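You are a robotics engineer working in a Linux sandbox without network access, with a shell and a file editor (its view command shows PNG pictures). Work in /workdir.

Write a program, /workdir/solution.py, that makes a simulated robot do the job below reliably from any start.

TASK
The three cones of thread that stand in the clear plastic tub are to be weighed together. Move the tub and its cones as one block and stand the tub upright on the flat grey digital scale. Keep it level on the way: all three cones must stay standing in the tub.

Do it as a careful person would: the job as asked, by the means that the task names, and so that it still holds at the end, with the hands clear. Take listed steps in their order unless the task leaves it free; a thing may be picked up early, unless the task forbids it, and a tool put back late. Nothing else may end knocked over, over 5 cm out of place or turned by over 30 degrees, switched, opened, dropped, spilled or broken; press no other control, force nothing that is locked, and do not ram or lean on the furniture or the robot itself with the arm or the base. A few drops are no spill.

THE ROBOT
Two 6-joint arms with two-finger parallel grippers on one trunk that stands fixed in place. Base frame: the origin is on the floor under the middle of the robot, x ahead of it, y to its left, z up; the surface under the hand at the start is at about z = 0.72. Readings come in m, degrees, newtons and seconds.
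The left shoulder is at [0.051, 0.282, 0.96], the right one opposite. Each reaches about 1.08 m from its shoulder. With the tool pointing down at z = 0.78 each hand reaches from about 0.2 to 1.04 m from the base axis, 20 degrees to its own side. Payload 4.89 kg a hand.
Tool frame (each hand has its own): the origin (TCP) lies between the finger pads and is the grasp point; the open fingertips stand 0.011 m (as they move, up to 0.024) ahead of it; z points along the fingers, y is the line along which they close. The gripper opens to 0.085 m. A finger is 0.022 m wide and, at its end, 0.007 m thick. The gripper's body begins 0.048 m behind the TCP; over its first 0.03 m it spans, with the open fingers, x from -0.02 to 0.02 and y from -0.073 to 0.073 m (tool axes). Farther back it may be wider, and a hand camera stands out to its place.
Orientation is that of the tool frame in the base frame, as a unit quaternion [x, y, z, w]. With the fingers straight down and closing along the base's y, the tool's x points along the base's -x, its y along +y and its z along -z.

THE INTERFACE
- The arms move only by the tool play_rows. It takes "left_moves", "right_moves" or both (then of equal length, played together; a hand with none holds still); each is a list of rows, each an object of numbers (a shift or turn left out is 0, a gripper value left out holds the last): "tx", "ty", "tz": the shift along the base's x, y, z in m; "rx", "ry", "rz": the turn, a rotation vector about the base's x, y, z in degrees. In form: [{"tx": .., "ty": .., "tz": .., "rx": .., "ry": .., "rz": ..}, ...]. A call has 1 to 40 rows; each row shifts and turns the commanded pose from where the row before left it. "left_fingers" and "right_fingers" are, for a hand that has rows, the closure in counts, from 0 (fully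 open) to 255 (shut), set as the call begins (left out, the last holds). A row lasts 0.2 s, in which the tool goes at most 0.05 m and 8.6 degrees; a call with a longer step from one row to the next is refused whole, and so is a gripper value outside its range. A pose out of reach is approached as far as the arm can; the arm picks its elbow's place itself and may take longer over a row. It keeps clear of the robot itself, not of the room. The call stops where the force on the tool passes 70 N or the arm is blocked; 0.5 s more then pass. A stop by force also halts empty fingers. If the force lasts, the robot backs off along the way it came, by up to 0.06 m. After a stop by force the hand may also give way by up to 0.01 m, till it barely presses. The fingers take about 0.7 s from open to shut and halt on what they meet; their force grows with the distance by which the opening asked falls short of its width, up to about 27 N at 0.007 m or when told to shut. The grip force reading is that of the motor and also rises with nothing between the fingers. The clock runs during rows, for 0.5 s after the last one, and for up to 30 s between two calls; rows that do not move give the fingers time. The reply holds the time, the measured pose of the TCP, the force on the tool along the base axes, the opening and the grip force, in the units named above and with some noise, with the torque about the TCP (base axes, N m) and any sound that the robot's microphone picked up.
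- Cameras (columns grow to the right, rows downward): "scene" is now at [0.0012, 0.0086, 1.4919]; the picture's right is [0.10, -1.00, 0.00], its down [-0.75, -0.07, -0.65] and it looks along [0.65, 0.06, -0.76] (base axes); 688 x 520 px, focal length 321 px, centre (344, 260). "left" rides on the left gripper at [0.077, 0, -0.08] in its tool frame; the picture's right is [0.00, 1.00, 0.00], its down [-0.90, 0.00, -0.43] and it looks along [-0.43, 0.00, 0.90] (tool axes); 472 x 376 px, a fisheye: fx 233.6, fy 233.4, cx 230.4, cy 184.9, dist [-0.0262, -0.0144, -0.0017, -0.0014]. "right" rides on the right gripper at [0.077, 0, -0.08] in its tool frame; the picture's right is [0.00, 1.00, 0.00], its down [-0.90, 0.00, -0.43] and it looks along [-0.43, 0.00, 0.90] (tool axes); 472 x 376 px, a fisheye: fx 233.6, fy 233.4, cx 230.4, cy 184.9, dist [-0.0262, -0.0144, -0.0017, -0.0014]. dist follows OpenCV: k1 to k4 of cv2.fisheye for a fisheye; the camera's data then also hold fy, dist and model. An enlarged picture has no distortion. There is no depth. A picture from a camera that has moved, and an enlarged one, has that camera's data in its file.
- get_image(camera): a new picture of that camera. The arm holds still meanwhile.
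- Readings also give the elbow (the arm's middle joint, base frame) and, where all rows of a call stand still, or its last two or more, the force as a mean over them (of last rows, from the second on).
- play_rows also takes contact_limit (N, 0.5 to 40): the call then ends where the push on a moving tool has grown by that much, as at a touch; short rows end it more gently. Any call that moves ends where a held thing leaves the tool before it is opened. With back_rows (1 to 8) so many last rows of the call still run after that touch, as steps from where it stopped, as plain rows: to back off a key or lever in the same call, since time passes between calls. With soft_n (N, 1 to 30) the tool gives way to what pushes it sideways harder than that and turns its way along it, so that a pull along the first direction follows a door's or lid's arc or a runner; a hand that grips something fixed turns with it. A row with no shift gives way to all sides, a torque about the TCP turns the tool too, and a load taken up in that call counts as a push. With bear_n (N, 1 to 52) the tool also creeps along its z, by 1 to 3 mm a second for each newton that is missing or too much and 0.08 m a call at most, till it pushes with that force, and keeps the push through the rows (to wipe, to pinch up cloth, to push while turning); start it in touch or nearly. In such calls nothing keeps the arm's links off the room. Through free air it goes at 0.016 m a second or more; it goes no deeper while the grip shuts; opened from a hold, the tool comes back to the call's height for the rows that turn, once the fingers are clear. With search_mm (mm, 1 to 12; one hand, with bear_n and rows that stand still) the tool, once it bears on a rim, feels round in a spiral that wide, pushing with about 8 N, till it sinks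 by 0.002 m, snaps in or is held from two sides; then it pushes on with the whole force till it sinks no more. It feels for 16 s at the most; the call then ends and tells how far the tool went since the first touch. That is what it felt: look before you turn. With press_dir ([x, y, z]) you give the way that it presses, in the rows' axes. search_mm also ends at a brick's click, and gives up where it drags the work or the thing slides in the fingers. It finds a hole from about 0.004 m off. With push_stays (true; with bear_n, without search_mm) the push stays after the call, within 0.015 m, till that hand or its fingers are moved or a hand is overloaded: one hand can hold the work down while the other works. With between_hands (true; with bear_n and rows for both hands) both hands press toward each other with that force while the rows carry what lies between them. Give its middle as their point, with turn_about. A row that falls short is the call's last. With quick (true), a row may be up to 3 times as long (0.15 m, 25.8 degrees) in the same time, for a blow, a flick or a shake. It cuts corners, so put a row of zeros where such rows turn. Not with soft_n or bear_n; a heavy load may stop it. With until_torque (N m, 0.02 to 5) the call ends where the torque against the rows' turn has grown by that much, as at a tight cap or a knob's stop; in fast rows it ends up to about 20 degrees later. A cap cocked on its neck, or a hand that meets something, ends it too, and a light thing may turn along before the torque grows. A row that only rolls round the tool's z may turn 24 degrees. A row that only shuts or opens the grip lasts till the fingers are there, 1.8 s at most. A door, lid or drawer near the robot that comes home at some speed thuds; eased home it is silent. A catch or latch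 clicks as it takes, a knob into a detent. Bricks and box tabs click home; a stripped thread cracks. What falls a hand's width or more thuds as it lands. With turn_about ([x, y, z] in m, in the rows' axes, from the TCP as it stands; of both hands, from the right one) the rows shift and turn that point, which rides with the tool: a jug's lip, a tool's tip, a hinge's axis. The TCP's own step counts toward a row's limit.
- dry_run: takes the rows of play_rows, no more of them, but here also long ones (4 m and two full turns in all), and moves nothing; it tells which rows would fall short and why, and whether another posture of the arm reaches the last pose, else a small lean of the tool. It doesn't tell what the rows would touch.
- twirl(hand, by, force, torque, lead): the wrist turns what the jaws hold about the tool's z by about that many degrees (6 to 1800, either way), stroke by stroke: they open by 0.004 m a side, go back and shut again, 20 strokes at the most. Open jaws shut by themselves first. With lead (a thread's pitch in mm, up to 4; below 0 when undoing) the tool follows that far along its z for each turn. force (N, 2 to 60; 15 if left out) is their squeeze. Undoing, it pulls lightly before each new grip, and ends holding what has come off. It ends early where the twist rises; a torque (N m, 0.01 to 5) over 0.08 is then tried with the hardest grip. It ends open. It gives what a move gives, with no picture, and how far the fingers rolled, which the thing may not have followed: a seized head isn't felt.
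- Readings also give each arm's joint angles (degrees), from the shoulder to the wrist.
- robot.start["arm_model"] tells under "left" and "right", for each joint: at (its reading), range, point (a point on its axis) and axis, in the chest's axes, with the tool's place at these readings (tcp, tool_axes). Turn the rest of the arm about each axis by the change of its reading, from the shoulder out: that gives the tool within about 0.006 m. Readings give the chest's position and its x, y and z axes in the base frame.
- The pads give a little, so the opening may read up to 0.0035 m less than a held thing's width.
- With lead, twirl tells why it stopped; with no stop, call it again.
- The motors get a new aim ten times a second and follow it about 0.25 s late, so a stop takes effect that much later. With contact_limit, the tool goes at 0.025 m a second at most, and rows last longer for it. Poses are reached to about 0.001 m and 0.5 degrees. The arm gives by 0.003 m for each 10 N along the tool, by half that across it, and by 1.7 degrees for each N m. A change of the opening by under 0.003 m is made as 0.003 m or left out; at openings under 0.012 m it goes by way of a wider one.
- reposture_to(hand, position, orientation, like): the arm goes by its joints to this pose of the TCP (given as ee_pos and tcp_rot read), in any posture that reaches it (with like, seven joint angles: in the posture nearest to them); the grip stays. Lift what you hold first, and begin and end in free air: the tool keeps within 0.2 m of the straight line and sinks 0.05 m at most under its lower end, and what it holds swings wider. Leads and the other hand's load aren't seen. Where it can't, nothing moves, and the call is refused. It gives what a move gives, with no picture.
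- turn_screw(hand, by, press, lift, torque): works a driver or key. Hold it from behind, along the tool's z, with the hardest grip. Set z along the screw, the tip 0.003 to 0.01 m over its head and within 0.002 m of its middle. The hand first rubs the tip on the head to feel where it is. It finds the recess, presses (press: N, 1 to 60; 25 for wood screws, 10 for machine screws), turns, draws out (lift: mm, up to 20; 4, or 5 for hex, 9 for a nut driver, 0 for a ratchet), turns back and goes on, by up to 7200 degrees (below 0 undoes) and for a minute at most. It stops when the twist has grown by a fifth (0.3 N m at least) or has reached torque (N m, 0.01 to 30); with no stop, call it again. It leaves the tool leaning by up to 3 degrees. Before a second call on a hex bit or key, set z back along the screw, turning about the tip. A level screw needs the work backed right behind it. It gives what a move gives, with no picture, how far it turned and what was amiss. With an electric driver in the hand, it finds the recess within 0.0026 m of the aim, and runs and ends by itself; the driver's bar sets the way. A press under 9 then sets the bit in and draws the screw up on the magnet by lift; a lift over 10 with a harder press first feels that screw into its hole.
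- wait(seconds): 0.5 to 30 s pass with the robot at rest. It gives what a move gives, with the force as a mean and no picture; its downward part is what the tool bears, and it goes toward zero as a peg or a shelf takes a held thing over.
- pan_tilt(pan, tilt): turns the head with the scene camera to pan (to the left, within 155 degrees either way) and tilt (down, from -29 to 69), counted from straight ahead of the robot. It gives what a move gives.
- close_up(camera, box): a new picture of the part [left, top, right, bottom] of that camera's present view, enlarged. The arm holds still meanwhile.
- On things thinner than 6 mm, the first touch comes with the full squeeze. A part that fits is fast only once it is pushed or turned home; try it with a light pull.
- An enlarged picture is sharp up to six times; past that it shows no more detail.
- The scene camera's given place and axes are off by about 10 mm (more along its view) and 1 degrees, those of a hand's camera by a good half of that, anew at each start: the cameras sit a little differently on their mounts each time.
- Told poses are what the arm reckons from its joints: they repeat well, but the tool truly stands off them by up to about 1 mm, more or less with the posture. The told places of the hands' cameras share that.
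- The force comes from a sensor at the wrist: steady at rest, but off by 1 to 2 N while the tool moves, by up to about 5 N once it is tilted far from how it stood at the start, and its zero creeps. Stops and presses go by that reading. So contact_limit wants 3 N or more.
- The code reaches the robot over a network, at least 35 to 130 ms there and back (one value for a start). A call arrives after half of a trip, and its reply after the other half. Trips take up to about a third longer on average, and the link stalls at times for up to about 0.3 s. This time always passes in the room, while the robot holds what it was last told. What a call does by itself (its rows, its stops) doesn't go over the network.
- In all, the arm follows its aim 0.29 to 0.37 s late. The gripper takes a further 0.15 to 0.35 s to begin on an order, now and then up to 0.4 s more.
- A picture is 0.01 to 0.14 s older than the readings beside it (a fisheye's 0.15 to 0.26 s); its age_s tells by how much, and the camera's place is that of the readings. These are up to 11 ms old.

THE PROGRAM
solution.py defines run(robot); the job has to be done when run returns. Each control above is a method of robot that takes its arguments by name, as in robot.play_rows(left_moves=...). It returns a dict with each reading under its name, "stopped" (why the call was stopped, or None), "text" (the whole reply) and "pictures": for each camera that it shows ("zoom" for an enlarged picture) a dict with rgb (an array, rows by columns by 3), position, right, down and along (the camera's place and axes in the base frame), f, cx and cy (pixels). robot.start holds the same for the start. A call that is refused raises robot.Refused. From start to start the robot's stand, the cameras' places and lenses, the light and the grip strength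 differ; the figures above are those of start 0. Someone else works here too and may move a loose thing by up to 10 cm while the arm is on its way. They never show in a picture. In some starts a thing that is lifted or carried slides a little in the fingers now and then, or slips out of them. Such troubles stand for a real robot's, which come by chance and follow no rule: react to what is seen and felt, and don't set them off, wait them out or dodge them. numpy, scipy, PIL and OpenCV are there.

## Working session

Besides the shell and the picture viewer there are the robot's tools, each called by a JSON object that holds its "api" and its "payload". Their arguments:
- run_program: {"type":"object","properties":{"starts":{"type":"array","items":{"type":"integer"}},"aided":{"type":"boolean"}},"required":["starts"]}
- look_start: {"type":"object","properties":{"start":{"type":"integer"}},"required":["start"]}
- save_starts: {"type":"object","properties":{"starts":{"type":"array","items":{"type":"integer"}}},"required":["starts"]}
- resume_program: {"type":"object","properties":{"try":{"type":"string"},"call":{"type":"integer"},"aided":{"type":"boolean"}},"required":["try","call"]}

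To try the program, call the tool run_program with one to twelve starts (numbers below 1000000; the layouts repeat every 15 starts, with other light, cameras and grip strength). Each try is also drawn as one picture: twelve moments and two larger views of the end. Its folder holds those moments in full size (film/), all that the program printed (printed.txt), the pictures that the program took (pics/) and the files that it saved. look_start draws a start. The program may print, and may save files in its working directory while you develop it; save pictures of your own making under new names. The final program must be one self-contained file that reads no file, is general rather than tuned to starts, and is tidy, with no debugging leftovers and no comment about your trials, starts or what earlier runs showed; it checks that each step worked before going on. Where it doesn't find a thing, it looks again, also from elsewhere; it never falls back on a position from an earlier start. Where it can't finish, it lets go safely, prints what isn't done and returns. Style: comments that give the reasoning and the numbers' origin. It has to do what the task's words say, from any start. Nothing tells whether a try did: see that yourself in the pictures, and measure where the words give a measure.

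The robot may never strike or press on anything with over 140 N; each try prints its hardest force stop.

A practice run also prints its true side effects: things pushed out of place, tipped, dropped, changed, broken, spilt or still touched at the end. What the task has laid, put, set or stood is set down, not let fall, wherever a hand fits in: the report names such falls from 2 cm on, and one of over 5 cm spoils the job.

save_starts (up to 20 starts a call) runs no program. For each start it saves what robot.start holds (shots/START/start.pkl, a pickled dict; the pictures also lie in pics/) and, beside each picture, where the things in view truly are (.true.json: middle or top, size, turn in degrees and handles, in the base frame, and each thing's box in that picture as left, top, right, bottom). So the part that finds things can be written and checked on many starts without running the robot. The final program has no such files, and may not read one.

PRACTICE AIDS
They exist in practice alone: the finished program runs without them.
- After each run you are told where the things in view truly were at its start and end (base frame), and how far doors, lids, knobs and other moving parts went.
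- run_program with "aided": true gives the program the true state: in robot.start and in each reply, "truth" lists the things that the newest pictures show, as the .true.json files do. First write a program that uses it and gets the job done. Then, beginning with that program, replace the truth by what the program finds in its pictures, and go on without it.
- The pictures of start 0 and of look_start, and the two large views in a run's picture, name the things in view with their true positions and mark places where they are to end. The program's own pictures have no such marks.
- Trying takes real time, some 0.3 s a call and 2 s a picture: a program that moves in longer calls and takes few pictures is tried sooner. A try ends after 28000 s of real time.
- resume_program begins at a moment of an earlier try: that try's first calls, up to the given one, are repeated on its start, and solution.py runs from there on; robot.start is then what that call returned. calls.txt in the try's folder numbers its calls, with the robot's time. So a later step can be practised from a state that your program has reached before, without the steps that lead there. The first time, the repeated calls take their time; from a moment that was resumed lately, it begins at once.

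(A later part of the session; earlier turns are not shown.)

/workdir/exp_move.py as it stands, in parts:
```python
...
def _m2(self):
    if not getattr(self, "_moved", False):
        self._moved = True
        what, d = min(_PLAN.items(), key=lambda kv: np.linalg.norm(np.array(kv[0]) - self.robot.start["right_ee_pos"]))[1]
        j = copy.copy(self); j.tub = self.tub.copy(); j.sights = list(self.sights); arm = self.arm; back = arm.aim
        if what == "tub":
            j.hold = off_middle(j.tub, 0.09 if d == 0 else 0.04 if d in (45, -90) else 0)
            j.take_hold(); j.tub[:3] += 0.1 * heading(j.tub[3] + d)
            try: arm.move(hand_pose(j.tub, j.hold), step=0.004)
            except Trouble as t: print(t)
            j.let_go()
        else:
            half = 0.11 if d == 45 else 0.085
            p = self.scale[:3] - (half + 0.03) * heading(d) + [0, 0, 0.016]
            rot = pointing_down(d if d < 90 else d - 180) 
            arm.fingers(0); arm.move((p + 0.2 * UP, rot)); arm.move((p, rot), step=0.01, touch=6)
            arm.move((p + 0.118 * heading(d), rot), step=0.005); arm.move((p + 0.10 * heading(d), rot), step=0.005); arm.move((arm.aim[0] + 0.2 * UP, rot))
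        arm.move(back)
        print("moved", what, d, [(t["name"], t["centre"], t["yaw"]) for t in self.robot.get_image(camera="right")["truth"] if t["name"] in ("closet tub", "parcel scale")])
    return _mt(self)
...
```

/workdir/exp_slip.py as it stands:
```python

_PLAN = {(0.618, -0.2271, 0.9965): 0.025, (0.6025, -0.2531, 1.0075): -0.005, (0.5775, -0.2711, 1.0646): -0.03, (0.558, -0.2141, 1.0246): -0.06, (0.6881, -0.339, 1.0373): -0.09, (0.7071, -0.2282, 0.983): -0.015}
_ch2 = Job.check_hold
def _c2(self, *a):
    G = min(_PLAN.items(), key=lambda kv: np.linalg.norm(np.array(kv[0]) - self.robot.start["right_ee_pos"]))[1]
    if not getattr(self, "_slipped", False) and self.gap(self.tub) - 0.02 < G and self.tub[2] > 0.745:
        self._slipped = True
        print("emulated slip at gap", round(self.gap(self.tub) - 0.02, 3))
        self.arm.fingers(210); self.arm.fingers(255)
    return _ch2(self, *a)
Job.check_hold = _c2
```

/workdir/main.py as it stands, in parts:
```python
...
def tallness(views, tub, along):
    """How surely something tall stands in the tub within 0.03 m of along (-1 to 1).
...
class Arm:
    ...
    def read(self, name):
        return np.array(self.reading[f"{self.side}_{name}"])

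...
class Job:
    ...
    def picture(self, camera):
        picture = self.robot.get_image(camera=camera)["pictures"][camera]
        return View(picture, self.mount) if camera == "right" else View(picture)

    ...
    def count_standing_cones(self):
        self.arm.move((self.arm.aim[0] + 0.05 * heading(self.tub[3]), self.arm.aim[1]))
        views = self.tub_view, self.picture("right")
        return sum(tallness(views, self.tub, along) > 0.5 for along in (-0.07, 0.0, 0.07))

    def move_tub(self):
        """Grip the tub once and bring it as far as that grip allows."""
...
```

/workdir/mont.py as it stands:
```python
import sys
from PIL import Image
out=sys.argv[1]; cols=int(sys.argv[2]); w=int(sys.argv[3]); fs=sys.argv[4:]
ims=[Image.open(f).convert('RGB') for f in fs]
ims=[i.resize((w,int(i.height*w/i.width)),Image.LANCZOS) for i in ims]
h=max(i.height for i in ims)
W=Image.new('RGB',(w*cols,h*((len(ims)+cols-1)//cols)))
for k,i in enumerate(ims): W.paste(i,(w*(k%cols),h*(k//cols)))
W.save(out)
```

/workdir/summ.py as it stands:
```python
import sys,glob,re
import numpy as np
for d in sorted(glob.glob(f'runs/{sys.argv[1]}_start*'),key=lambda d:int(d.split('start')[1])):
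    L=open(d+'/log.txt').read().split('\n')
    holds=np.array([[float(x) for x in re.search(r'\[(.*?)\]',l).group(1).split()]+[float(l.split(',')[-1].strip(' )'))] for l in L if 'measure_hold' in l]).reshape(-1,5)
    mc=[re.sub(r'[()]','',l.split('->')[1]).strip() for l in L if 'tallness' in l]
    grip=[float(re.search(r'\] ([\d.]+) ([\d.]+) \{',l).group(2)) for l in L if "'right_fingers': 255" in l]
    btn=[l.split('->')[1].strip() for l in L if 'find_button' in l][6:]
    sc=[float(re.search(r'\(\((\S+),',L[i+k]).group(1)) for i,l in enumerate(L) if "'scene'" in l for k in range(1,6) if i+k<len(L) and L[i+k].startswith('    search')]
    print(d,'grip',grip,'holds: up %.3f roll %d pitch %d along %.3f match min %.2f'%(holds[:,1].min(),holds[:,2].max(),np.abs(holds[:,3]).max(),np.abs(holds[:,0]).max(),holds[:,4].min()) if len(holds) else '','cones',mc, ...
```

```bash
cd /workdir; sed -n 296,336p main.py; python3 mont.py /tmp/m.png 3 472 runs/020_start9/pics/105_right.png runs/020_start9/pics/107_right.png runs/020_start9/pics/117_right.png runs/020_start35/pics/102_right.png runs/020_start35/pics/114_right.png runs/020_start35/pics/116_right.png
```

```text
    doubled angle), not its sign or strength, which change with the light.
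    """
    x, z = np.meshgrid(np.arange(*xs) * CELL, np.arange(*zs) * CELL)
    image = np.log(view.paleness_at(held_points(pose, hold, np.dstack([x, 0 * x, z]))))
    dx, dz = (np.nan_to_num(gaussian_filter(image, 0.8, order=order)) for order in ((0, 1), (1, 0)))
    edges = np.dstack([dx * dx - dz * dz, 2 * dx * dz]) / (dx * dx + dz * dz + 0.03 ** 2)[..., None]
    return edges.astype(np.float32)


def measure_hold(seated_view, seated_pose, view, pose):
    """The hold that best explains how the cones have moved since the grip, and its match (0 to 1).

    The cones are the one opaque mark on the clear tub. The two that the
    fingers do not hide lie from -0.10 to 0.03 m along it.
    """
    pattern = cone_edges(seated_view, seated_pose, SEATED, (-67, 20), (-8, 66))
    best, best_match = SEATED, 0.0
    for roll in range(-4, 21):
        for pitch in range(-10, 11, 2):
            # 10 more cells to either side and 28 below cover a slide till the rim is at the pads.
            edges = cone_edges(view, pose, np.array([0, 0, roll, pitch]), (-77, 30), (-36, 68))
            _, match, _, (column, row) = cv2.minMaxLoc(cv2.matchTemplate(edges, pattern, cv2.TM_CCORR_NORMED))
            if match > best_match:
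                best, best_match = np.array([(column - 10) * CELL, (row - 28) * CELL, roll, pitch]), match
    return best, best_match


def tallness(views, tub, along):
    """How surely something tall stands in the tub within 0.03 m of along (-1 to 1).

    The two views are taken a little apart. On an upright plane through a standing
    cone they show its flanks at the same spots. That is tested above the 0.045 m
    that a lying cone is thick, and on many planes, since a jolt may slide a cone.
    """
    planes = np.mgrid[along - 0.03:along + 0.03:CELL, -0.05:0.05:CELL, 0.055:0.09:CELL]
    points = to_base(tub, planes.reshape(3, -1).T).reshape(*planes.shape[1:], 3)
    a, b = (np.nan_to_num(gaussian_filter(np.log(view.paleness_at(points)), (1, 0, 1), order=(1, 0, 0)))
            for view in views)
    aa, ab, bb = (np.mean(product, axis=(0, 2)) for product in (a * a, a * b, b * b))
    return np.max(2 * ab / (aa + bb + 0.005 ** 2))  # the floor of 0.005 keeps grain from matching
Traceback (most recent call last):
  File "/workdir/mont.py", line 4, in <module>
    ims=[Image.open(f).convert('RGB') for f in fs]
         ~~~~~~~~~~^^^
FileNotFoundError: [Errno 2] No such file or directory: 'runs/020_start9/pics/105_right.png'
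```

View /tmp/m.png

```text
The path /tmp/m.png does not exist. Please provide a valid path.
```

```bash
cd /workdir; a=$(ls runs/020_start9/pics/*_right.png | tail -4 | head -3); b=$(ls runs/020_start35/pics/*_right.png | tail -4 | sed -n '1p;3p;4p'); echo $a $b; python3 mont.py /tmp/m.png 3 472 $a $b
```

```text
runs/020_start9/pics/120_right.png runs/020_start9/pics/122_right.png runs/020_start9/pics/134_right.png runs/020_start35/pics/116_right.png runs/020_start35/pics/130_right.png runs/020_start35/pics/132_right.png
```

View /tmp/m.png

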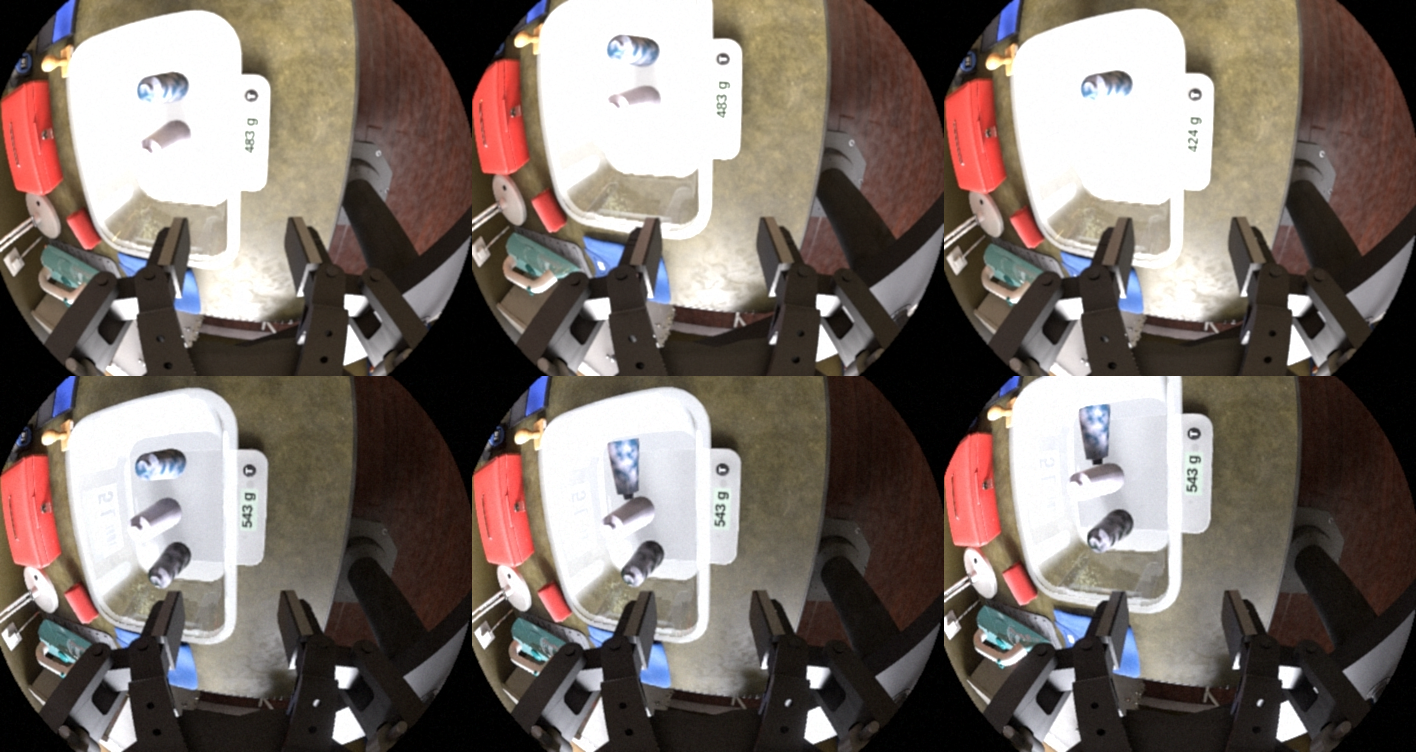

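```bash
cd /workdir; python3 - <<'E'
s=open('main.py').read()
old='''        views = self.tub_view, self.picture("right")
        return sum(tallness(views, self.tub, along) > 0.5 for along in (-0.07, 0.0, 0.07))
'''
new='''        views = self.tub_view, self.picture("right")
        # The cones stand 0.07 m apart. A lying one, or an edge seen through the wall, gives up to 0.5.
        return sum(tallness(views, self.tub, along) > 0.56 for along in (-0.07, 0.0, 0.07))
'''
assert old in s
open('main.py','w').write(s.replace(old,new))
s=open('exp_move.py').read()
open('exp_move.py','w').write(s.replace(" j.sights = list(self.sights);",""))
E
cat main.py wrap.py exp_move.py > solution.py
```

```text
(no output)
```

{"api": "run_program", "payload": {"starts": [1,4,5], "aided": true}}

```text
start 1: the program ran to its end; ended at 185 s after 136 calls; force stops 0; side effects: none; picture: runs/021_start1/film.png
truly, at the start (base frame, m): closet tub middle [0.948, -0.113, 0.776], turned 45.0 degrees; parcel scale pan top [0.727, 0.19, 0.738], turned -45.0 degrees; parcel scale middle [0.714, 0.177, 0.729], turned -45.0 degrees; folded baby t-shirt middle [0.541, 0.527, 0.729], turned -44.0 degrees; rolled socks middle [0.771, 0.53, 0.75], turned -25.0 degrees; parcel scale tare button middle [0.692, 0.077, 0.739], slid to -0.0 (shut 0.0, open 0.002); cone of thread middle [0.898, -0.163, 0.766], turned -45.0 degrees; cash box key middle [0.962, 0.399, 0.752], turned to 90.0 degrees (shut 0.0, open 90.0); cone of thread middle [0.948, -0.113, 0.772], turned -45.0 degrees
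truly, at the end (base frame, m): closet tub middle [0.726, 0.193, 0.794], turned 135.0 degrees; parcel scale pan top [0.727, 0.19, 0.738], turned -45.0 degrees; folded baby t-shirt middle [0.541, 0.527, 0.729], turned -44.0 degrees; cone of thread middle [0.677, 0.244, 0.784], turned 45.0 degrees; cone of thread middle [0.727, 0.193, 0.79], turned 45.0 degrees
truly, parts that move: parcel scale tare button slides from 0 (shut) to 2 (open) mm: -0 at the start, -0 to -0 on the way, -0 at the end; cash box key turns from 0 (shut) to 90 (open) degrees: 90 at the start, 90 to 90 on the way, 90 at the end; cash box lid turns from 0 (shut) to 105 (open) degrees: -0 at the start, -0 to -0 on the way, -0 at the end; ink pad lid turns from 0 (shut) to 180 (open) degrees: 180 at the start, 180 to 180 on the way, 180 at the end
moved tub 0 [('closet tub', [1.017, -0.045, 0.776], 43.0), ('parcel scale', [0.714, 0.177, 0.729], -45.0)]
Trying again: the tub is no longer where it was seen.
Done: the tub stands on the scale with its three cones upright.

start 4: the program ran to its end; ended at 193 s after 150 calls; force stops 0; side effects: none; picture: runs/021_start4/film.png
truly, at the start (base frame, m): closet tub middle [0.948, -0.113, 0.776], turned 45.0 degrees; parcel scale pan top [0.727, 0.19, 0.738], turned -45.0 degrees; parcel scale middle [0.714, 0.177, 0.729], turned -45.0 degrees; parcel scale tare button middle [0.692, 0.077, 0.739], slid to -0.0 (shut 0.0, open 0.002); folded baby t-shirt middle [0.541, 0.527, 0.729], turned -44.0 degrees; cone of thread middle [0.898, -0.162, 0.766], turned -45.0 degrees
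truly, at the end (base frame, m): closet tub middle [0.73, 0.191, 0.794], turned 134.0 degrees; parcel scale pan top [0.727, 0.19, 0.738], turned -45.0 degrees; folded baby t-shirt middle [0.541, 0.527, 0.729], turned -44.0 degrees; cone of thread middle [0.681, 0.242, 0.784], turned 44.0 degrees; cone of thread middle [0.73, 0.192, 0.79], turned 44.0 degrees
truly, parts that move: parcel scale tare button slides from 0 (shut) to 2 (open) mm: -0 at the start, -0 to -0 on the way, -0 at the end; cash box key turns from 0 (shut) to 90 (open) degrees: 90 at the start, 90 to 90 on the way, 90 at the end; cash box lid turns from 0 (shut) to 105 (open) degrees: -0 at the start, -0 to -0 on the way, -0 at the end; ink pad lid turns from 0 (shut) to 180 (open) degrees: 180 at the start, 180 to 180 on the way, 180 at the end
moved tub -90 [('closet tub', [1.016, -0.186, 0.776], 44.0), ('parcel scale', [0.714, 0.177, 0.729], -45.0)]
Trying again: the tub is no longer where it was seen.
Done: the tub stands on the scale with its three cones upright.

start 5: the program ran to its end; ended at 145 s after 114 calls; force stops 0; side effects: none; picture: runs/021_start5/film.png
truly, at the start (base frame, m): closet tub middle [0.912, -0.148, 0.776], turned 45.0 degrees; parcel scale pan top [0.692, 0.154, 0.738], turned -45.0 degrees; parcel scale middle [0.679, 0.141, 0.729], turned -45.0 degrees; cone of thread middle [0.863, -0.198, 0.766], turned -45.0 degrees; parcel scale tare button middle [0.657, 0.042, 0.739], slid to -0.0 (shut 0.0, open 0.002); rolled socks middle [0.735, 0.495, 0.75], turned -25.0 degrees; folded baby t-shirt middle [0.506, 0.491, 0.729], turned -44.0 degrees; cone of thread middle [0.912, -0.148, 0.772], turned -45.0 degrees; cash box key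 middle [0.926, 0.364, 0.752], turned to 90.0 degrees (shut 0.0, open 90.0)
truly, at the end (base frame, m): closet tub middle [0.694, 0.153, 0.794], turned 136.0 degrees; parcel scale pan top [0.692, 0.154, 0.738], turned -45.0 degrees; folded baby t-shirt middle [0.506, 0.491, 0.729], turned -44.0 degrees; cone of thread middle [0.645, 0.203, 0.784], turned 45.0 degrees; cone of thread middle [0.694, 0.154, 0.79], turned 46.0 degrees
truly, parts that move: parcel scale tare button slides from 0 (shut) to 2 (open) mm: -0 at the start, -0 to -0 on the way, -0 at the end; cash box key turns from 0 (shut) to 90 (open) degrees: 90 at the start, 90 to 90 on the way, 90 at the end; cash box lid turns from 0 (shut) to 105 (open) degrees: -0 at the start, -0 to -0 on the way, -0 at the end; ink pad lid turns from 0 (shut) to 180 (open) degrees: 180 at the start, 180 to 180 on the way, 180 at the end
moved tub 45 [('closet tub', [0.912, -0.046, 0.776], 45.0), ('parcel scale', [0.679, 0.141, 0.729], -45.0)]
Trying again: the tub is no longer where it was seen.
Done: the tub stands on the scale with its three cones upright.
```

```bash
cd /workdir; python3 summ.py 021; grep -n -E "PRINT|fit ->|dry|truth closet|STOP" runs/021_start1/log.txt | awk 'NR>12' | cut -c1-170 | head -60; cat main.py wrap.py exp_slip.py > solution.py
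```

```text
runs/021_start1 grip [32.5, 32.5, 32.4] holds: up -0.002 roll 2 pitch 0 along 0.000 match min 0.53 cones ['0.883', '0.865', '0.819'] btn ['[0.6909 0.0756 0.741 ]'] head 0.99 1.00 0.87 1.00 1.00 1.00 1.00 1.00 1.00 1.00 1.00 1.00 1.00
runs/021_start4 grip [29.5, 29.5, 29.4] holds: up -0.004 roll 5 pitch 0 along 0.002 match min 0.46 cones ['0.632', '0.610', '0.591'] btn ['[0.6916 0.0757 0.741 ]'] head 1.00 0.99 0.85 1.00 1.00 1.00 1.00 1.00 1.00 1.00 1.00 1.00 1.00 1.00 1.00 1.00 0.99
runs/021_start5 grip [30.3, 29.9] holds: up -0.003 roll 3 pitch 0 along 0.000 match min 0.53 cones ['0.756', '0.785', '0.648'] btn ['[0.6582 0.0413 0.741 ]'] head 0.96 0.97 0.81 0.97 0.97 0.97 0.97 0.97 0.97 0.97 0.97 0.97 0.97
36:    fit -> ([ 0.7239  0.173   0.72   45.6729], 1.000, [])
39:      truth closet tub [0.948, -0.113, 0.776] 45.0 0 [0.72, 0.832]
41:    fit -> ([ 0.9602 -0.1205  0.72   45.29  ], 0.911, [])
42:19 dry every row is in reach
45:      truth closet tub [0.948, -0.113, 0.776] 45.0 0 [0.72, 0.832]
48:    fit -> ([ 0.9474 -0.1092  0.72   45.7825], 0.893, [])
52:      truth closet tub [0.948, -0.113, 0.776] 45.0 0 [0.72, 0.832]
55:    fit -> ([ 0.9431 -0.1137  0.72   45.5309], 0.750, [])
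57:26 play 36.2 STOP [0.82, -0.1109, 0.7853] [0.7, -0.4, 0.7] [0.07, 0.09, 0.03] 0.0521 0.1 {'contact_limit': 3}
60:29 play 45.8 STOP [0.8906, -0.0378, 0.7861] [-1.8, -0.3, 0.3] [-0.07, -0.48, 0.03] 0.0136 32.1 {'contact_limit': 8}
62:31 play 48.6 STOP [0.89, -0.0386, 0.7856] [0.2, 0.2, 0.4] [0.01, 0.02, 0.02] 0.0217 0.0 {'contact_limit': 3}
67:      truth closet tub [1.017, -0.045, 0.776] 43.0 0 [0.72, 0.832]
69:PRINT moved tub 0 [('closet tub', [1.017, -0.045, 0.776], 43.0), ('parcel scale', [0.714, 0.177, 0.729], -45.0)]
70:36 dry every row is in reach
74:      truth closet tub [1.017, -0.045, 0.776] 43.0 0 [0.72, 0.832]
77:    fit -> ([ 0.9901 -0.0406  0.72   55.7215], 0.375, [])
78:PRINT Trying again: the tub is no longer where it was seen.
79:40 dry every row is in reach
82:      truth closet tub [1.017, -0.045, 0.776] 43.0 0 [0.72, 0.832]
85:    fit -> ([ 1.0124 -0.0433  0.72   43.2898], 0.875, [])
86:43 dry right hand would fall short: row 1 (row 1: joint 3 at its end (1 is at the shoulder); short by 0.082
87:44 dry right hand would fall short: row 1 (row 1: joint 3 at its end (1 is at the shoulder); short by 0.042
88:45 dry every row is in reach
91:      truth closet tub [1.017, -0.045, 0.776] 43.0 0 [0.72, 0.832]
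94:    fit -> ([ 1.0131 -0.0416  0.72   43.1929], 0.839, [])
95:48 dry right hand would fall short: row 1 (row 1: joint 3 at its end (1 is at the shoulder); short by 0.11 
96:49 dry right hand would fall short: row 1 (row 1: joint 3 at its end (1 is at the shoulder); short by 0.082
97:50 dry every row is in reach
101:      truth closet tub [1.017, -0.045, 0.776] 43.0 0 [0.72, 0.832]
104:    fit -> ([ 1.0155 -0.0424  0.72   43.1277], 0.786, [])
106:55 play 72.8 STOP [0.8974, -0.0269, 0.7851] [-0.4, 0.0, -0.1] [0.02, -0.05, 0.03] 0.0512 0.0 {'contact_limit': 3}
109:58 play 81.6 STOP [0.8268, -0.0922, 0.7858] [-0.8, 0.8, 2.4] [-0.07, 0.13, 0.03] 0.0121 32.5 {'contact_limit': 8}
111:60 play 84.9 STOP [0.827, -0.0917, 0.7857] [0.5, -0.6, 0.6] [0.06, 0.06, 0.03] 0.0205 0.0 {'contact_limit': 3}
114:63 dry every row is in reach
117:      truth closet tub [0.944, -0.106, 0.776] 43.0 0 [0.72, 0.832]
120:    fit -> ([ 0.9432 -0.1021  0.72   44.1263], 0.893, [])
121:66 dry every row is in reach
125:      truth closet tub [0.944, -0.106, 0.776] 43.0 0 [0.72, 0.832]
128:    fit -> ([ 0.9433 -0.1039  0.72   43.8316], 0.804, [])
130:71 play 103.5 STOP [0.8806, -0.0368, 0.7849] [0.1, -0.5, 1.1] [0.11, 0.04, 0.03] 0.0515 0.1 {'contact_limit': 3}
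133:      truth closet tub [0.943, -0.103, 0.776] 44.0 0 [0.72, 0.832]
137:      truth closet tub [0.942, -0.104, 0.788] 44.0 0 [0.732, 0.844]
142:      truth closet tub [0.942, -0.104, 0.788] 44.0 0 [0.731, 0.844]
145:    fit -> ([ 0.7239  0.173   0.72   45.7168], 1.000, [])
148:      truth closet tub [0.943, -0.105, 0.79] 67.0 0 [0.733, 0.846]
153:      truth closet tub [0.943, -0.105, 0.79] 67.0 0 [0.733, 0.846]
156:    fit -> ([ 0.7239  0.173   0.72   45.6565], 1.000, [])
159:      truth closet tub [0.943, -0.105, 0.789] 90.0 1 [0.731, 0.846]
164:      truth closet tub [0.943, -0.105, 0.789] 90.0 1 [0.731, 0.847]
167:    fit -> ([ 0.724   0.1731  0.72   45.7074], 1.000, [])
170:      truth closet tub [0.944, -0.105, 0.79] 112.0 1 [0.732, 0.848]
175:      truth closet tub [0.944, -0.105, 0.79] 112.0 1 [0.732, 0.848]
178:    fit -> ([ 0.724   0.1731  0.72   45.7074], 1.000, [])
181:      truth closet tub [0.945, -0.104, 0.789] 135.0 0 [0.732, 0.846]
186:      truth closet tub [0.944, -0.104, 0.789] 135.0 0 [0.732, 0.846]
189:    fit -> ([ 0.724   0.173   0.72   45.6567], 1.000, [])
192:      truth closet tub [0.929, -0.06, 0.789] 136.0 0 [0.732, 0.845]
197:      truth closet tub [0.929, -0.061, 0.789] 136.0 0 [0.732, 0.845]
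200:    fit -> ([ 0.724   0.1731  0.72   45.6762], 1.000, [])
203:      truth closet tub [0.913, -0.017, 0.789] 136.0 0 [0.733, 0.846]
```

{"api": "run_program", "payload": {"starts": [0,2,7], "aided": true}}

```text
start 0: the program ran to its end; ended at 152 s after 114 calls; force stops 0; side effects: none; picture: runs/022_start0/film.png
truly, at the start (base frame, m): closet tub middle [0.877, -0.184, 0.776], turned 45.0 degrees; parcel scale pan top [0.656, 0.119, 0.738], turned -45.0 degrees; cone of thread middle [0.827, -0.233, 0.766], turned -45.0 degrees; parcel scale middle [0.643, 0.106, 0.729], turned -45.0 degrees; parcel scale tare button middle [0.622, 0.006, 0.739], slid to -0.0 (shut 0.0, open 0.002); cone of thread middle [0.877, -0.184, 0.772], turned -45.0 degrees; rolled socks middle [0.7, 0.46, 0.75], turned -25.0 degrees; folded baby t-shirt middle [0.47, 0.456, 0.729], turned -44.0 degrees; cone of thread middle [0.926, -0.134, 0.766], turned -45.0 degrees; cash box key middle [0.891, 0.329, 0.752], turned to 90.0 degrees (shut 0.0, open 90.0)
truly, at the end (base frame, m): closet tub middle [0.657, 0.122, 0.794], turned 135.0 degrees; parcel scale pan top [0.656, 0.119, 0.738], turned -45.0 degrees; folded baby t-shirt middle [0.47, 0.456, 0.729], turned -44.0 degrees; cone of thread middle [0.608, 0.172, 0.784], turned 45.0 degrees; rolled socks middle [0.7, 0.46, 0.75], turned -25.0 degrees; cone of thread middle [0.658, 0.123, 0.79], turned 45.0 degrees
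truly, parts that move: parcel scale tare button slides from 0 (shut) to 2 (open) mm: -0 at the start, -0 to -0 on the way, -0 at the end; cash box key turns from 0 (shut) to 90 (open) degrees: 90 at the start, 90 to 90 on the way, 90 at the end; cash box lid turns from 0 (shut) to 105 (open) degrees: -0 at the start, -0 to -0 on the way, -0 at the end; ink pad lid turns from 0 (shut) to 180 (open) degrees: 180 at the start, 180 to 180 on the way, 180 at the end
emulated slip at gap 0.023
The tub has slid in the fingers; setting it down for a fresh grip.
Done: the tub stands on the scale with its three cones upright.

start 2: the program ran to its end; ended at 159 s after 119 calls; force stops 0; side effects: none; picture: runs/022_start2/film.png
truly, at the start (base frame, m): closet tub middle [0.912, -0.148, 0.776], turned 45.0 degrees; parcel scale pan top [0.692, 0.154, 0.738], turned -45.0 degrees; parcel scale middle [0.679, 0.141, 0.729], turned -45.0 degrees; parcel scale tare button middle [0.657, 0.042, 0.739], slid to -0.0 (shut 0.0, open 0.002); folded baby t-shirt middle [0.506, 0.491, 0.729], turned -44.0 degrees; cone of thread middle [0.863, -0.198, 0.766], turned -45.0 degrees
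truly, at the end (base frame, m): closet tub middle [0.695, 0.154, 0.794], turned 135.0 degrees; parcel scale pan top [0.692, 0.154, 0.738], turned -45.0 degrees; folded baby t-shirt middle [0.506, 0.491, 0.729], turned -44.0 degrees; cone of thread middle [0.649, 0.206, 0.784], turned 44.0 degrees; cone of thread middle [0.695, 0.154, 0.79], turned 45.0 degrees
truly, parts that move: parcel scale tare button slides from 0 (shut) to 2 (open) mm: -0 at the start, -0 to -0 on the way, -0 at the end; cash box key turns from 0 (shut) to 90 (open) degrees: 90 at the start, 90 to 90 on the way, 90 at the end; cash box lid turns from 0 (shut) to 105 (open) degrees: -0 at the start, -0 to -0 on the way, -0 at the end; ink pad lid turns from 0 (shut) to 180 (open) degrees: 180 at the start, 180 to 180 on the way, 180 at the end
emulated slip at gap -0.036
The tub has slid in the fingers; setting it down for a fresh grip.
Done: the tub stands on the scale with its three cones upright.

start 7: the program ran to its end; ended at 190 s after 196 calls; force stops 0; side effects: none; picture: runs/022_start7/film.png
truly, at the start (base frame, m): closet tub middle [0.948, -0.113, 0.776], turned 45.0 degrees; parcel scale pan top [0.727, 0.19, 0.738], turned -45.0 degrees; cone of thread middle [0.898, -0.163, 0.766], turned -45.0 degrees; parcel scale middle [0.714, 0.177, 0.729], turned -45.0 degrees; rolled socks middle [0.771, 0.53, 0.75], turned -25.0 degrees; cone of thread middle [0.948, -0.113, 0.772], turned -45.0 degrees; folded baby t-shirt middle [0.541, 0.527, 0.729], turned -44.0 degrees; parcel scale tare button middle [0.692, 0.077, 0.739], slid to -0.0 (shut 0.0, open 0.002); cash box key middle [0.962, 0.399, 0.752], turned to 90.0 degrees (shut 0.0,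 open 90.0); cone of thread middle [0.997, -0.064, 0.766], turned -45.0 degrees; cash box lid middle [1.024, 0.458, 0.796], turned to -0.0 degrees (shut 0.0, open 105.0); rubber stamp middle [1.011, 0.247, 0.759], turned -40.0 degrees; battery desk lamp middle [0.856, 0.63, 0.948], turned -45.0 degrees
truly, at the end (base frame, m): closet tub middle [0.761, 0.168, 0.794], turned 135.0 degrees; parcel scale pan top [0.727, 0.19, 0.738], turned -45.0 degrees; folded baby t-shirt middle [0.541, 0.527, 0.729], turned -44.0 degrees; cone of thread middle [0.715, 0.218, 0.784], turned 43.0 degrees
truly, parts that move: parcel scale tare button slides from 0 (shut) to 2 (open) mm: -0 at the start, -0 to -0 on the way, -0 at the end; cash box key turns from 0 (shut) to 90 (open) degrees: 90 at the start, 90 to 90 on the way, 90 at the end; cash box lid turns from 0 (shut) to 105 (open) degrees: -0 at the start, -0 to -0 on the way, -0 at the end; ink pad lid turns from 0 (shut) to 180 (open) degrees: 180 at the start, 180 to 180 on the way, 180 at the end
emulated slip at gap -0.026
The tub has slid in the fingers; setting it down for a fresh grip.
Trying again: the tub is no longer where it was seen.
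Trying again: the tub is no longer where it was seen.
Trying again: the tub is no longer where it was seen.
Trying again: the tub is no longer where it was seen.
Trying again: the tub is no longer where it was seen.
Trying again: the tub is no longer where it was seen.
Trying again: the tub is no longer where it was seen.
Trying again: the tub is no longer where it was seen.
Trying again: the tub is no longer where it was seen.
Trying again: the tub is no longer where it was seen.
Trying again: the tub is no longer where it was seen.
Trying again: the tub is no longer where it was seen.
Trying again: the tub is no longer where it was seen.
Trying again: the tub is no longer where it was seen.
Not done, the tub is not known to stand on the scale: the tub would not stay in the grip.
```

```bash
cd /workdir; python3 summ.py 022; awk '/has slid/{f=1} f' runs/022_start7/log.txt | cut -c1-190 | head -56; for s in 0 2; do echo == $s; awk '/has slid/{f=1} f' runs/022_start$s/log.txt | grep -E "search|fit|truth closet" | cut -c1-190 | head -6; done; ls runs/022_start7/pics/*_right.png | tail -32 | head -6
```

```text
runs/022_start0 grip [23.1, 22.7, 23.8] holds: up -0.025 roll 3 pitch 0 along 0.000 match min 0.47 cones ['0.788', '0.677', '0.704'] btn ['[0.6221 0.0056 0.741 ]'] head 1.00 1.00 0.87 1.00 1.00 1.00 1.00 1.00 1.00 1.00 1.00 1.00 1.00 0.95
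runs/022_start2 grip [21.9, 20.9, 21.9] holds: up -0.025 roll 11 pitch 4 along 0.004 match min 0.52 cones ['0.706', '0.780', '0.638'] btn ['[0.658  0.0404 0.741 ]', '[0.6573 0.0412 0.741 ]'] head 0.92 0.92 0.80 0.96 0.96 0.96 0.96 0.96 0.96 0.96 0.96 0.96 0.96 0.96
runs/022_start7 grip [20.3, 19.9] holds: up -0.027 roll 11 pitch 4 along 0.007 match min 0.46 cones [] btn ['[0.6919 0.0757 0.741 ]', '[0.6926 0.0764 0.741 ]', '[0.6919 0.0771 0.741 ]', '[0.6926 0.0764 0.741 ]', '[0.6919 0.0757 0.741 ]', '[0.6926 0.0764 0.741 ]', '[0.6912 0.0764 0.741 ]', '[0.6933 0.0771 0.741 ]', '[0.6926 0.0764 0.741 ]', '[0.6919 0.0757 0.741 ]', '[0.6926 0.0764 0.741 ]', '[0.6919 0.0757 0.741 ]', '[0.6926 0.0778 0.741 ]', '[0.6919 0.0757 0.741 ]'] head 0.99 0.98 0.83 0.95 0.95 0.95 0.95 0.95 0.95 0.95 0.95 0.95 0.95 0.95
PRINT The tub has slid in the fingers; setting it down for a fresh grip.
92 play 111.1 STOP [0.6898, 0.107, 0.8267] [0.5, -0.6, -2.3] [-0.16, 0.24, 0.08] 0.0144 19.6 {'contact_limit': 8}
93 play 112.8 - [0.69, 0.1071, 0.827] [0.3, -0.8, 1.1] [0.06, 0.1, 0.07] 0.0228 0.0 {'right_fingers': 187}
94 play 115.7 STOP [0.6895, 0.1069, 0.8078] [0.7, -0.2, 0.6] [0.02, 0.13, 0.04] 0.0232 0.0 {'contact_limit': 3}
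95 play 117.3 STOP [0.6892, 0.1076, 0.8031] [1.7, -0.7, -0.2] [0.14, 0.13, 0.04] 0.0232 0.1 {'contact_limit': 3}
96 play 119.0 - [0.6892, 0.1076, 0.8031] [0.5, -1.0, 0.1] [0.13, 0.06, 0.05] 0.0519 0.0 {'right_fingers': 100}
97 play 123.9 - [0.675, 0.0951, 0.9018] [0.3, -0.7, 0.2] [0.1, 0.07, 0.02] 0.0519 0.1 {'contact_limit': 3}
98 dry every row is in reach
99 play 125.4 - [0.6714, 0.0805, 0.9711] [0.3, -0.4, 0.1] [0.06, 0.06, 0.02] 0.0519 0.0 
100 get_image {'camera': 'right'}
      truth closet tub [0.761, 0.168, 0.794] 135.0 0 [0.738, 0.85]
      truth parcel scale [0.714, 0.177, 0.729] -45.0 0 [0.72, 0.738]
    search -> ((0.690, [  0.7571   0.1649   0.738  135.    ]), (0.479, [ 0.7671  0.1049  0.738  55.    ]))
    fit -> ([  0.7607   0.1677   0.738  134.2021], 0.946, [])
    find_button -> [0.6919 0.0757 0.741 ]
101 dry every row is in reach
102 play 127.0 - [0.6714, 0.0805, 0.971] [0.4, -0.5, -0.5] [0.09, 0.07, 0.01] 0.0519 0.0 {'right_fingers': 100}
103 play 128.3 - [0.7119, 0.0647, 0.9025] [0.4, -0.6, 0.0] [0.07, 0.05, 0.04] 0.0519 0.2 
104 get_image {'camera': 'right'}
      truth closet tub [0.761, 0.168, 0.794] 135.0 0 [0.738, 0.85]
      truth parcel scale [0.714, 0.177, 0.729] -45.0 0 [0.72, 0.738]
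    search -> ((0.621, [ 0.7507  0.1177  0.738  40.    ]), (0.551, [  0.7507   0.1677   0.738  135.    ]))
    fit -> ([ 0.7569  0.1092  0.738  43.8655], 0.607, [])
PRINT Trying again: the tub is no longer where it was seen.
105 dry every row is in reach
106 play 129.8 - [0.6749, 0.0846, 0.9721] [0.1, -0.4, 0.1] [0.08, 0.03, 0.01] 0.0519 0.0 
107 get_image {'camera': 'right'}
      truth closet tub [0.761, 0.168, 0.794] 135.0 0 [0.738, 0.85]
      truth parcel scale [0.714, 0.177, 0.729] -45.0 0 [0.72, 0.738]
    search -> ((0.668, [  0.7607   0.1677   0.738  135.    ]), (0.486, [ 0.7507  0.0977  0.738  45.    ]))
    fit -> ([  0.7605   0.1681   0.738  134.3232], 0.929, [])
    find_button -> [0.6926 0.0764 0.741 ]
108 dry every row is in reach
109 play 131.3 - [0.675, 0.0845, 0.9721] [0.1, -0.2, 0.2] [0.03, 0.02, 0.01] 0.0519 0.0 {'right_fingers': 100}
110 play 132.6 - [0.7112, 0.0642, 0.9023] [0.6, -0.2, 1.0] [0.01, 0.11, 0.03] 0.0519 0.0 
111 get_image {'camera': 'right'}
      truth closet tub [0.761, 0.168, 0.794] 135.0 0 [0.738, 0.85]
      truth parcel scale [0.714, 0.177, 0.729] -45.0 0 [0.72, 0.738]
    search -> ((0.629, [ 0.7505  0.1181  0.738  40.    ]), (0.555, [  0.7505   0.1681   0.738  135.    ]))
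    fit -> ([ 0.757   0.1082  0.738  44.2404], 0.589, [])
PRINT Trying again: the tub is no longer where it was seen.
112 dry every row is in reach
113 play 134.1 - [0.675, 0.0851, 0.9714] [0.7, -0.6, -0.2] [0.09, 0.11, 0.02] 0.0519 0.1 
114 get_image {'camera': 'right'}
      truth closet tub [0.761, 0.168, 0.794] 135.0 0 [0.738, 0.85]
      truth parcel scale [0.714, 0.177, 0.729] -45.0 0 [0.72, 0.738]
    search -> ((0.669, [  0.7605   0.1681   0.738  135.    ]), (0.474, [ 0.7505  0.0981  0.738  45.    ]))
    fit -> ([  0.7602   0.1687   0.738  134.3396], 0.929, [])
    find_button -> [0.6919 0.0771 0.741 ]
115 dry every row is in reach
116 play 135.6 - [0.6751, 0.0851, 0.9713] [0.5, -0.6, 0.0] [0.08, 0.08, 0.02] 0.0519 0.1 {'right_fingers': 100}
117 play 136.9 - [0.7113, 0.0649, 0.9025] [0.0, -1.1, 0.6] [0.15, 0.02, 0.04] 0.0519 0.0 
118 get_image {'camera': 'right'}
      truth closet tub [0.761, 0.168, 0.794] 135.0 0 [0.738, 0.85]
      truth parcel scale [0.714, 0.177, 0.729] -45.0 0 [0.72, 0.738]
    search -> ((0.626, [ 0.7502  0.1187  0.738  40.    ]), (0.560, [  0.7502   0.1687   0.738  135.    ]))
== 0
      truth closet tub [0.814, -0.038, 0.776] 135.0 0 [0.72, 0.832]
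    search -> ((0.763, [  0.8115  -0.0322   0.72   135.    ]), (0.424, [ 0.6815  0.0578  0.72   65.    ]))
    fit -> ([  0.8135  -0.0393   0.72   135.0072], 0.929, [])
      truth closet tub [0.814, -0.038, 0.776] 135.0 0 [0.72, 0.832]
    search -> ((0.656, [  0.8135  -0.0393   0.72   130.    ]), (0.643, [ 0.8035 -0.0893  0.72   40.    ]))
    fit -> ([  0.8148  -0.0385   0.72   134.836 ], 0.768, [])
== 2
      truth closet tub [0.712, 0.144, 0.794] 136.0 0 [0.738, 0.85]
    search -> ((0.710, [  0.7105   0.1394   0.738  135.    ]), (0.487, [  0.5805   0.1894   0.738  155.    ]))
    fit -> ([  0.712    0.1428   0.738  135.5291], 0.929, [])
      truth closet tub [0.712, 0.144, 0.794] 136.0 0 [0.738, 0.85]
    search -> ((0.648, [  0.712    0.1428   0.738  135.    ]), (0.399, [ 0.812   0.2428  0.738  85.    ]))
    fit -> ([  0.7127   0.1434   0.738  135.1579], 0.857, [])
runs/022_start7/pics/094_right.png
runs/022_start7/pics/096_right.png
runs/022_start7/pics/099_right.png
runs/022_start7/pics/101_right.png
runs/022_start7/pics/113_right.png
runs/022_start7/pics/117_right.png
```

```bash
cd /workdir; cat t6.py; cat dev.py | head -40; ls runs/022_start7/pics/*_right.png | tail -30 | head -3; python3 mont.py /tmp/m.png 2 600 runs/022_start7/pics/113_right.png runs/022_start7/pics/117_right.png
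```

```text
import main; from main import *; import dev, re, glob, json
np.set_printoptions(precision=4,suppress=True,linewidth=220)
def parse(d):
    """list of (file, truth dict, following log lines) for each picture; mount"""
    F=[f for f in sorted(glob.glob(d+'/pics/*.png')) if '/000_' not in f]
    L=open(d+'/log.txt').read().split('\n'); out=[]; mount=None; last=None
    for l in L:
        if re.match(r'\d+ play',l): last=[float(x) for x in re.search(r'\[([^\]]*)\]',l).group(1).split(',')]
        if re.match(r'\d+ get_image',l): out.append(dict(f=F[len(out)],T={},log=[],pos=last))
        elif out and 'truth' in l:
            m=re.match(r'\s+truth (.*?) (\[.*?\]) (\S+) (\S+) (\[.*\])',l); out[-1]['T'][m.group(1)]=np.r_[json.loads(m.group(2))[:2],json.loads(m.group(5))[0],float(m.group(3))]
        elif out and l.startswith('    '):
            out[-1]['log'].append(l)
            m=re.match(r'\s+fit -> .*, \[(.+)\]\)',l)
            if m: mount=np.array(m.group(1).split(),float)
    return out,mount
if __name__=='__main__':
  for d in sorted(glob.glob('runs/01[01]_start*')):
    try: R,m=parse(d)
    except Exception as e: print(d,e); continue
    for r in R:
        if 'right' in r['f'] and r['log'] and 'fit' in r['log'][0] and 'closet tub' in r['T']:
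            v=View(dev.load(r['f']),m); T=r['T']['closet tub']; res=[]
            for off in ([0,0,0,0],[0.05,0.05,0,0],[-0.05,-0.05,0,0],[0.06,-0.06,0,0]):
                S=search(v,TUB,T+off,0.13); pl,sh,_=fit([v],TUB,S[0][1]); res.append('%.2f/%.2f sh %.2f err %4.1f %4.1f'%(S[0][0],S[1][0] if len(S)>1 else 0,sh,1000*np.linalg.norm((pl-T)[:2]),(pl[3]-T[3]+90)%180-90))
            print(r['f'][5:],' | '.join(res))
import json,numpy as np,cv2
from PIL import Image
def load(f):
    p=json.load(open(f.replace('.png','.json')))
    for k in ('position','right','down','along','dist'):
        if k in p: p[k]=np.array(p[k],float)
    p['rgb']=np.array(Image.open(f).convert('RGB')); return p
def proj(p,X):
    d=np.asarray(X,float)-p['position']
    x,y,z=d@p['right'],d@p['down'],d@p['along']
    if p.get('model')=='fisheye':
        r=np.hypot(x,y)+1e-12; t=np.arctan2(r,z); k=p['dist']
        td=t*(1+k[0]*t**2+k[1]*t**4+k[2]*t**6+k[3]*t**8)
        return np.stack([p['cx']+p['f']*td*x/r,p['cy']+p['fy']*td*y/r],-1)
    return np.stack([p['cx']+p['f']*x/z,p['cy']+p['f']*y/z],-1)
def ortho(p,c,yaw,z,half=(0.2,0.15),res=0.0005,grid=True):
    a=np.radians(yaw); u=np.array([np.cos(a),np.sin(a),0]); v=np.array([-np.sin(a),np.cos(a),0])
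    xs=np.arange(-half[0],half[0],res); ys=np.arange(half[1],-half[1],-res)
    X=np.array([c[0],c[1],z])+xs[None,:,None]*u+ys[:,None,None]*v
    uv=proj(p,X).astype(np.float32)-0.5
    im=cv2.remap(p['rgb'],uv[...,0],uv[...,1],cv2.INTER_CUBIC)
    if grid:
        for x in np.arange(-0.3,0.31,0.05):
            i=int(round((x+half[0])/res)); 
            if 0<=i<im.shape[1]: im[::4,i]=(255,255,0)
            j=int(round((half[1]-x)/res))
            if 0<=j<im.shape[0]: im[j,::4]=(255,255,0)
    return im
runs/022_start7/pics/099_right.png
runs/022_start7/pics/101_right.png
runs/022_start7/pics/113_right.png
```

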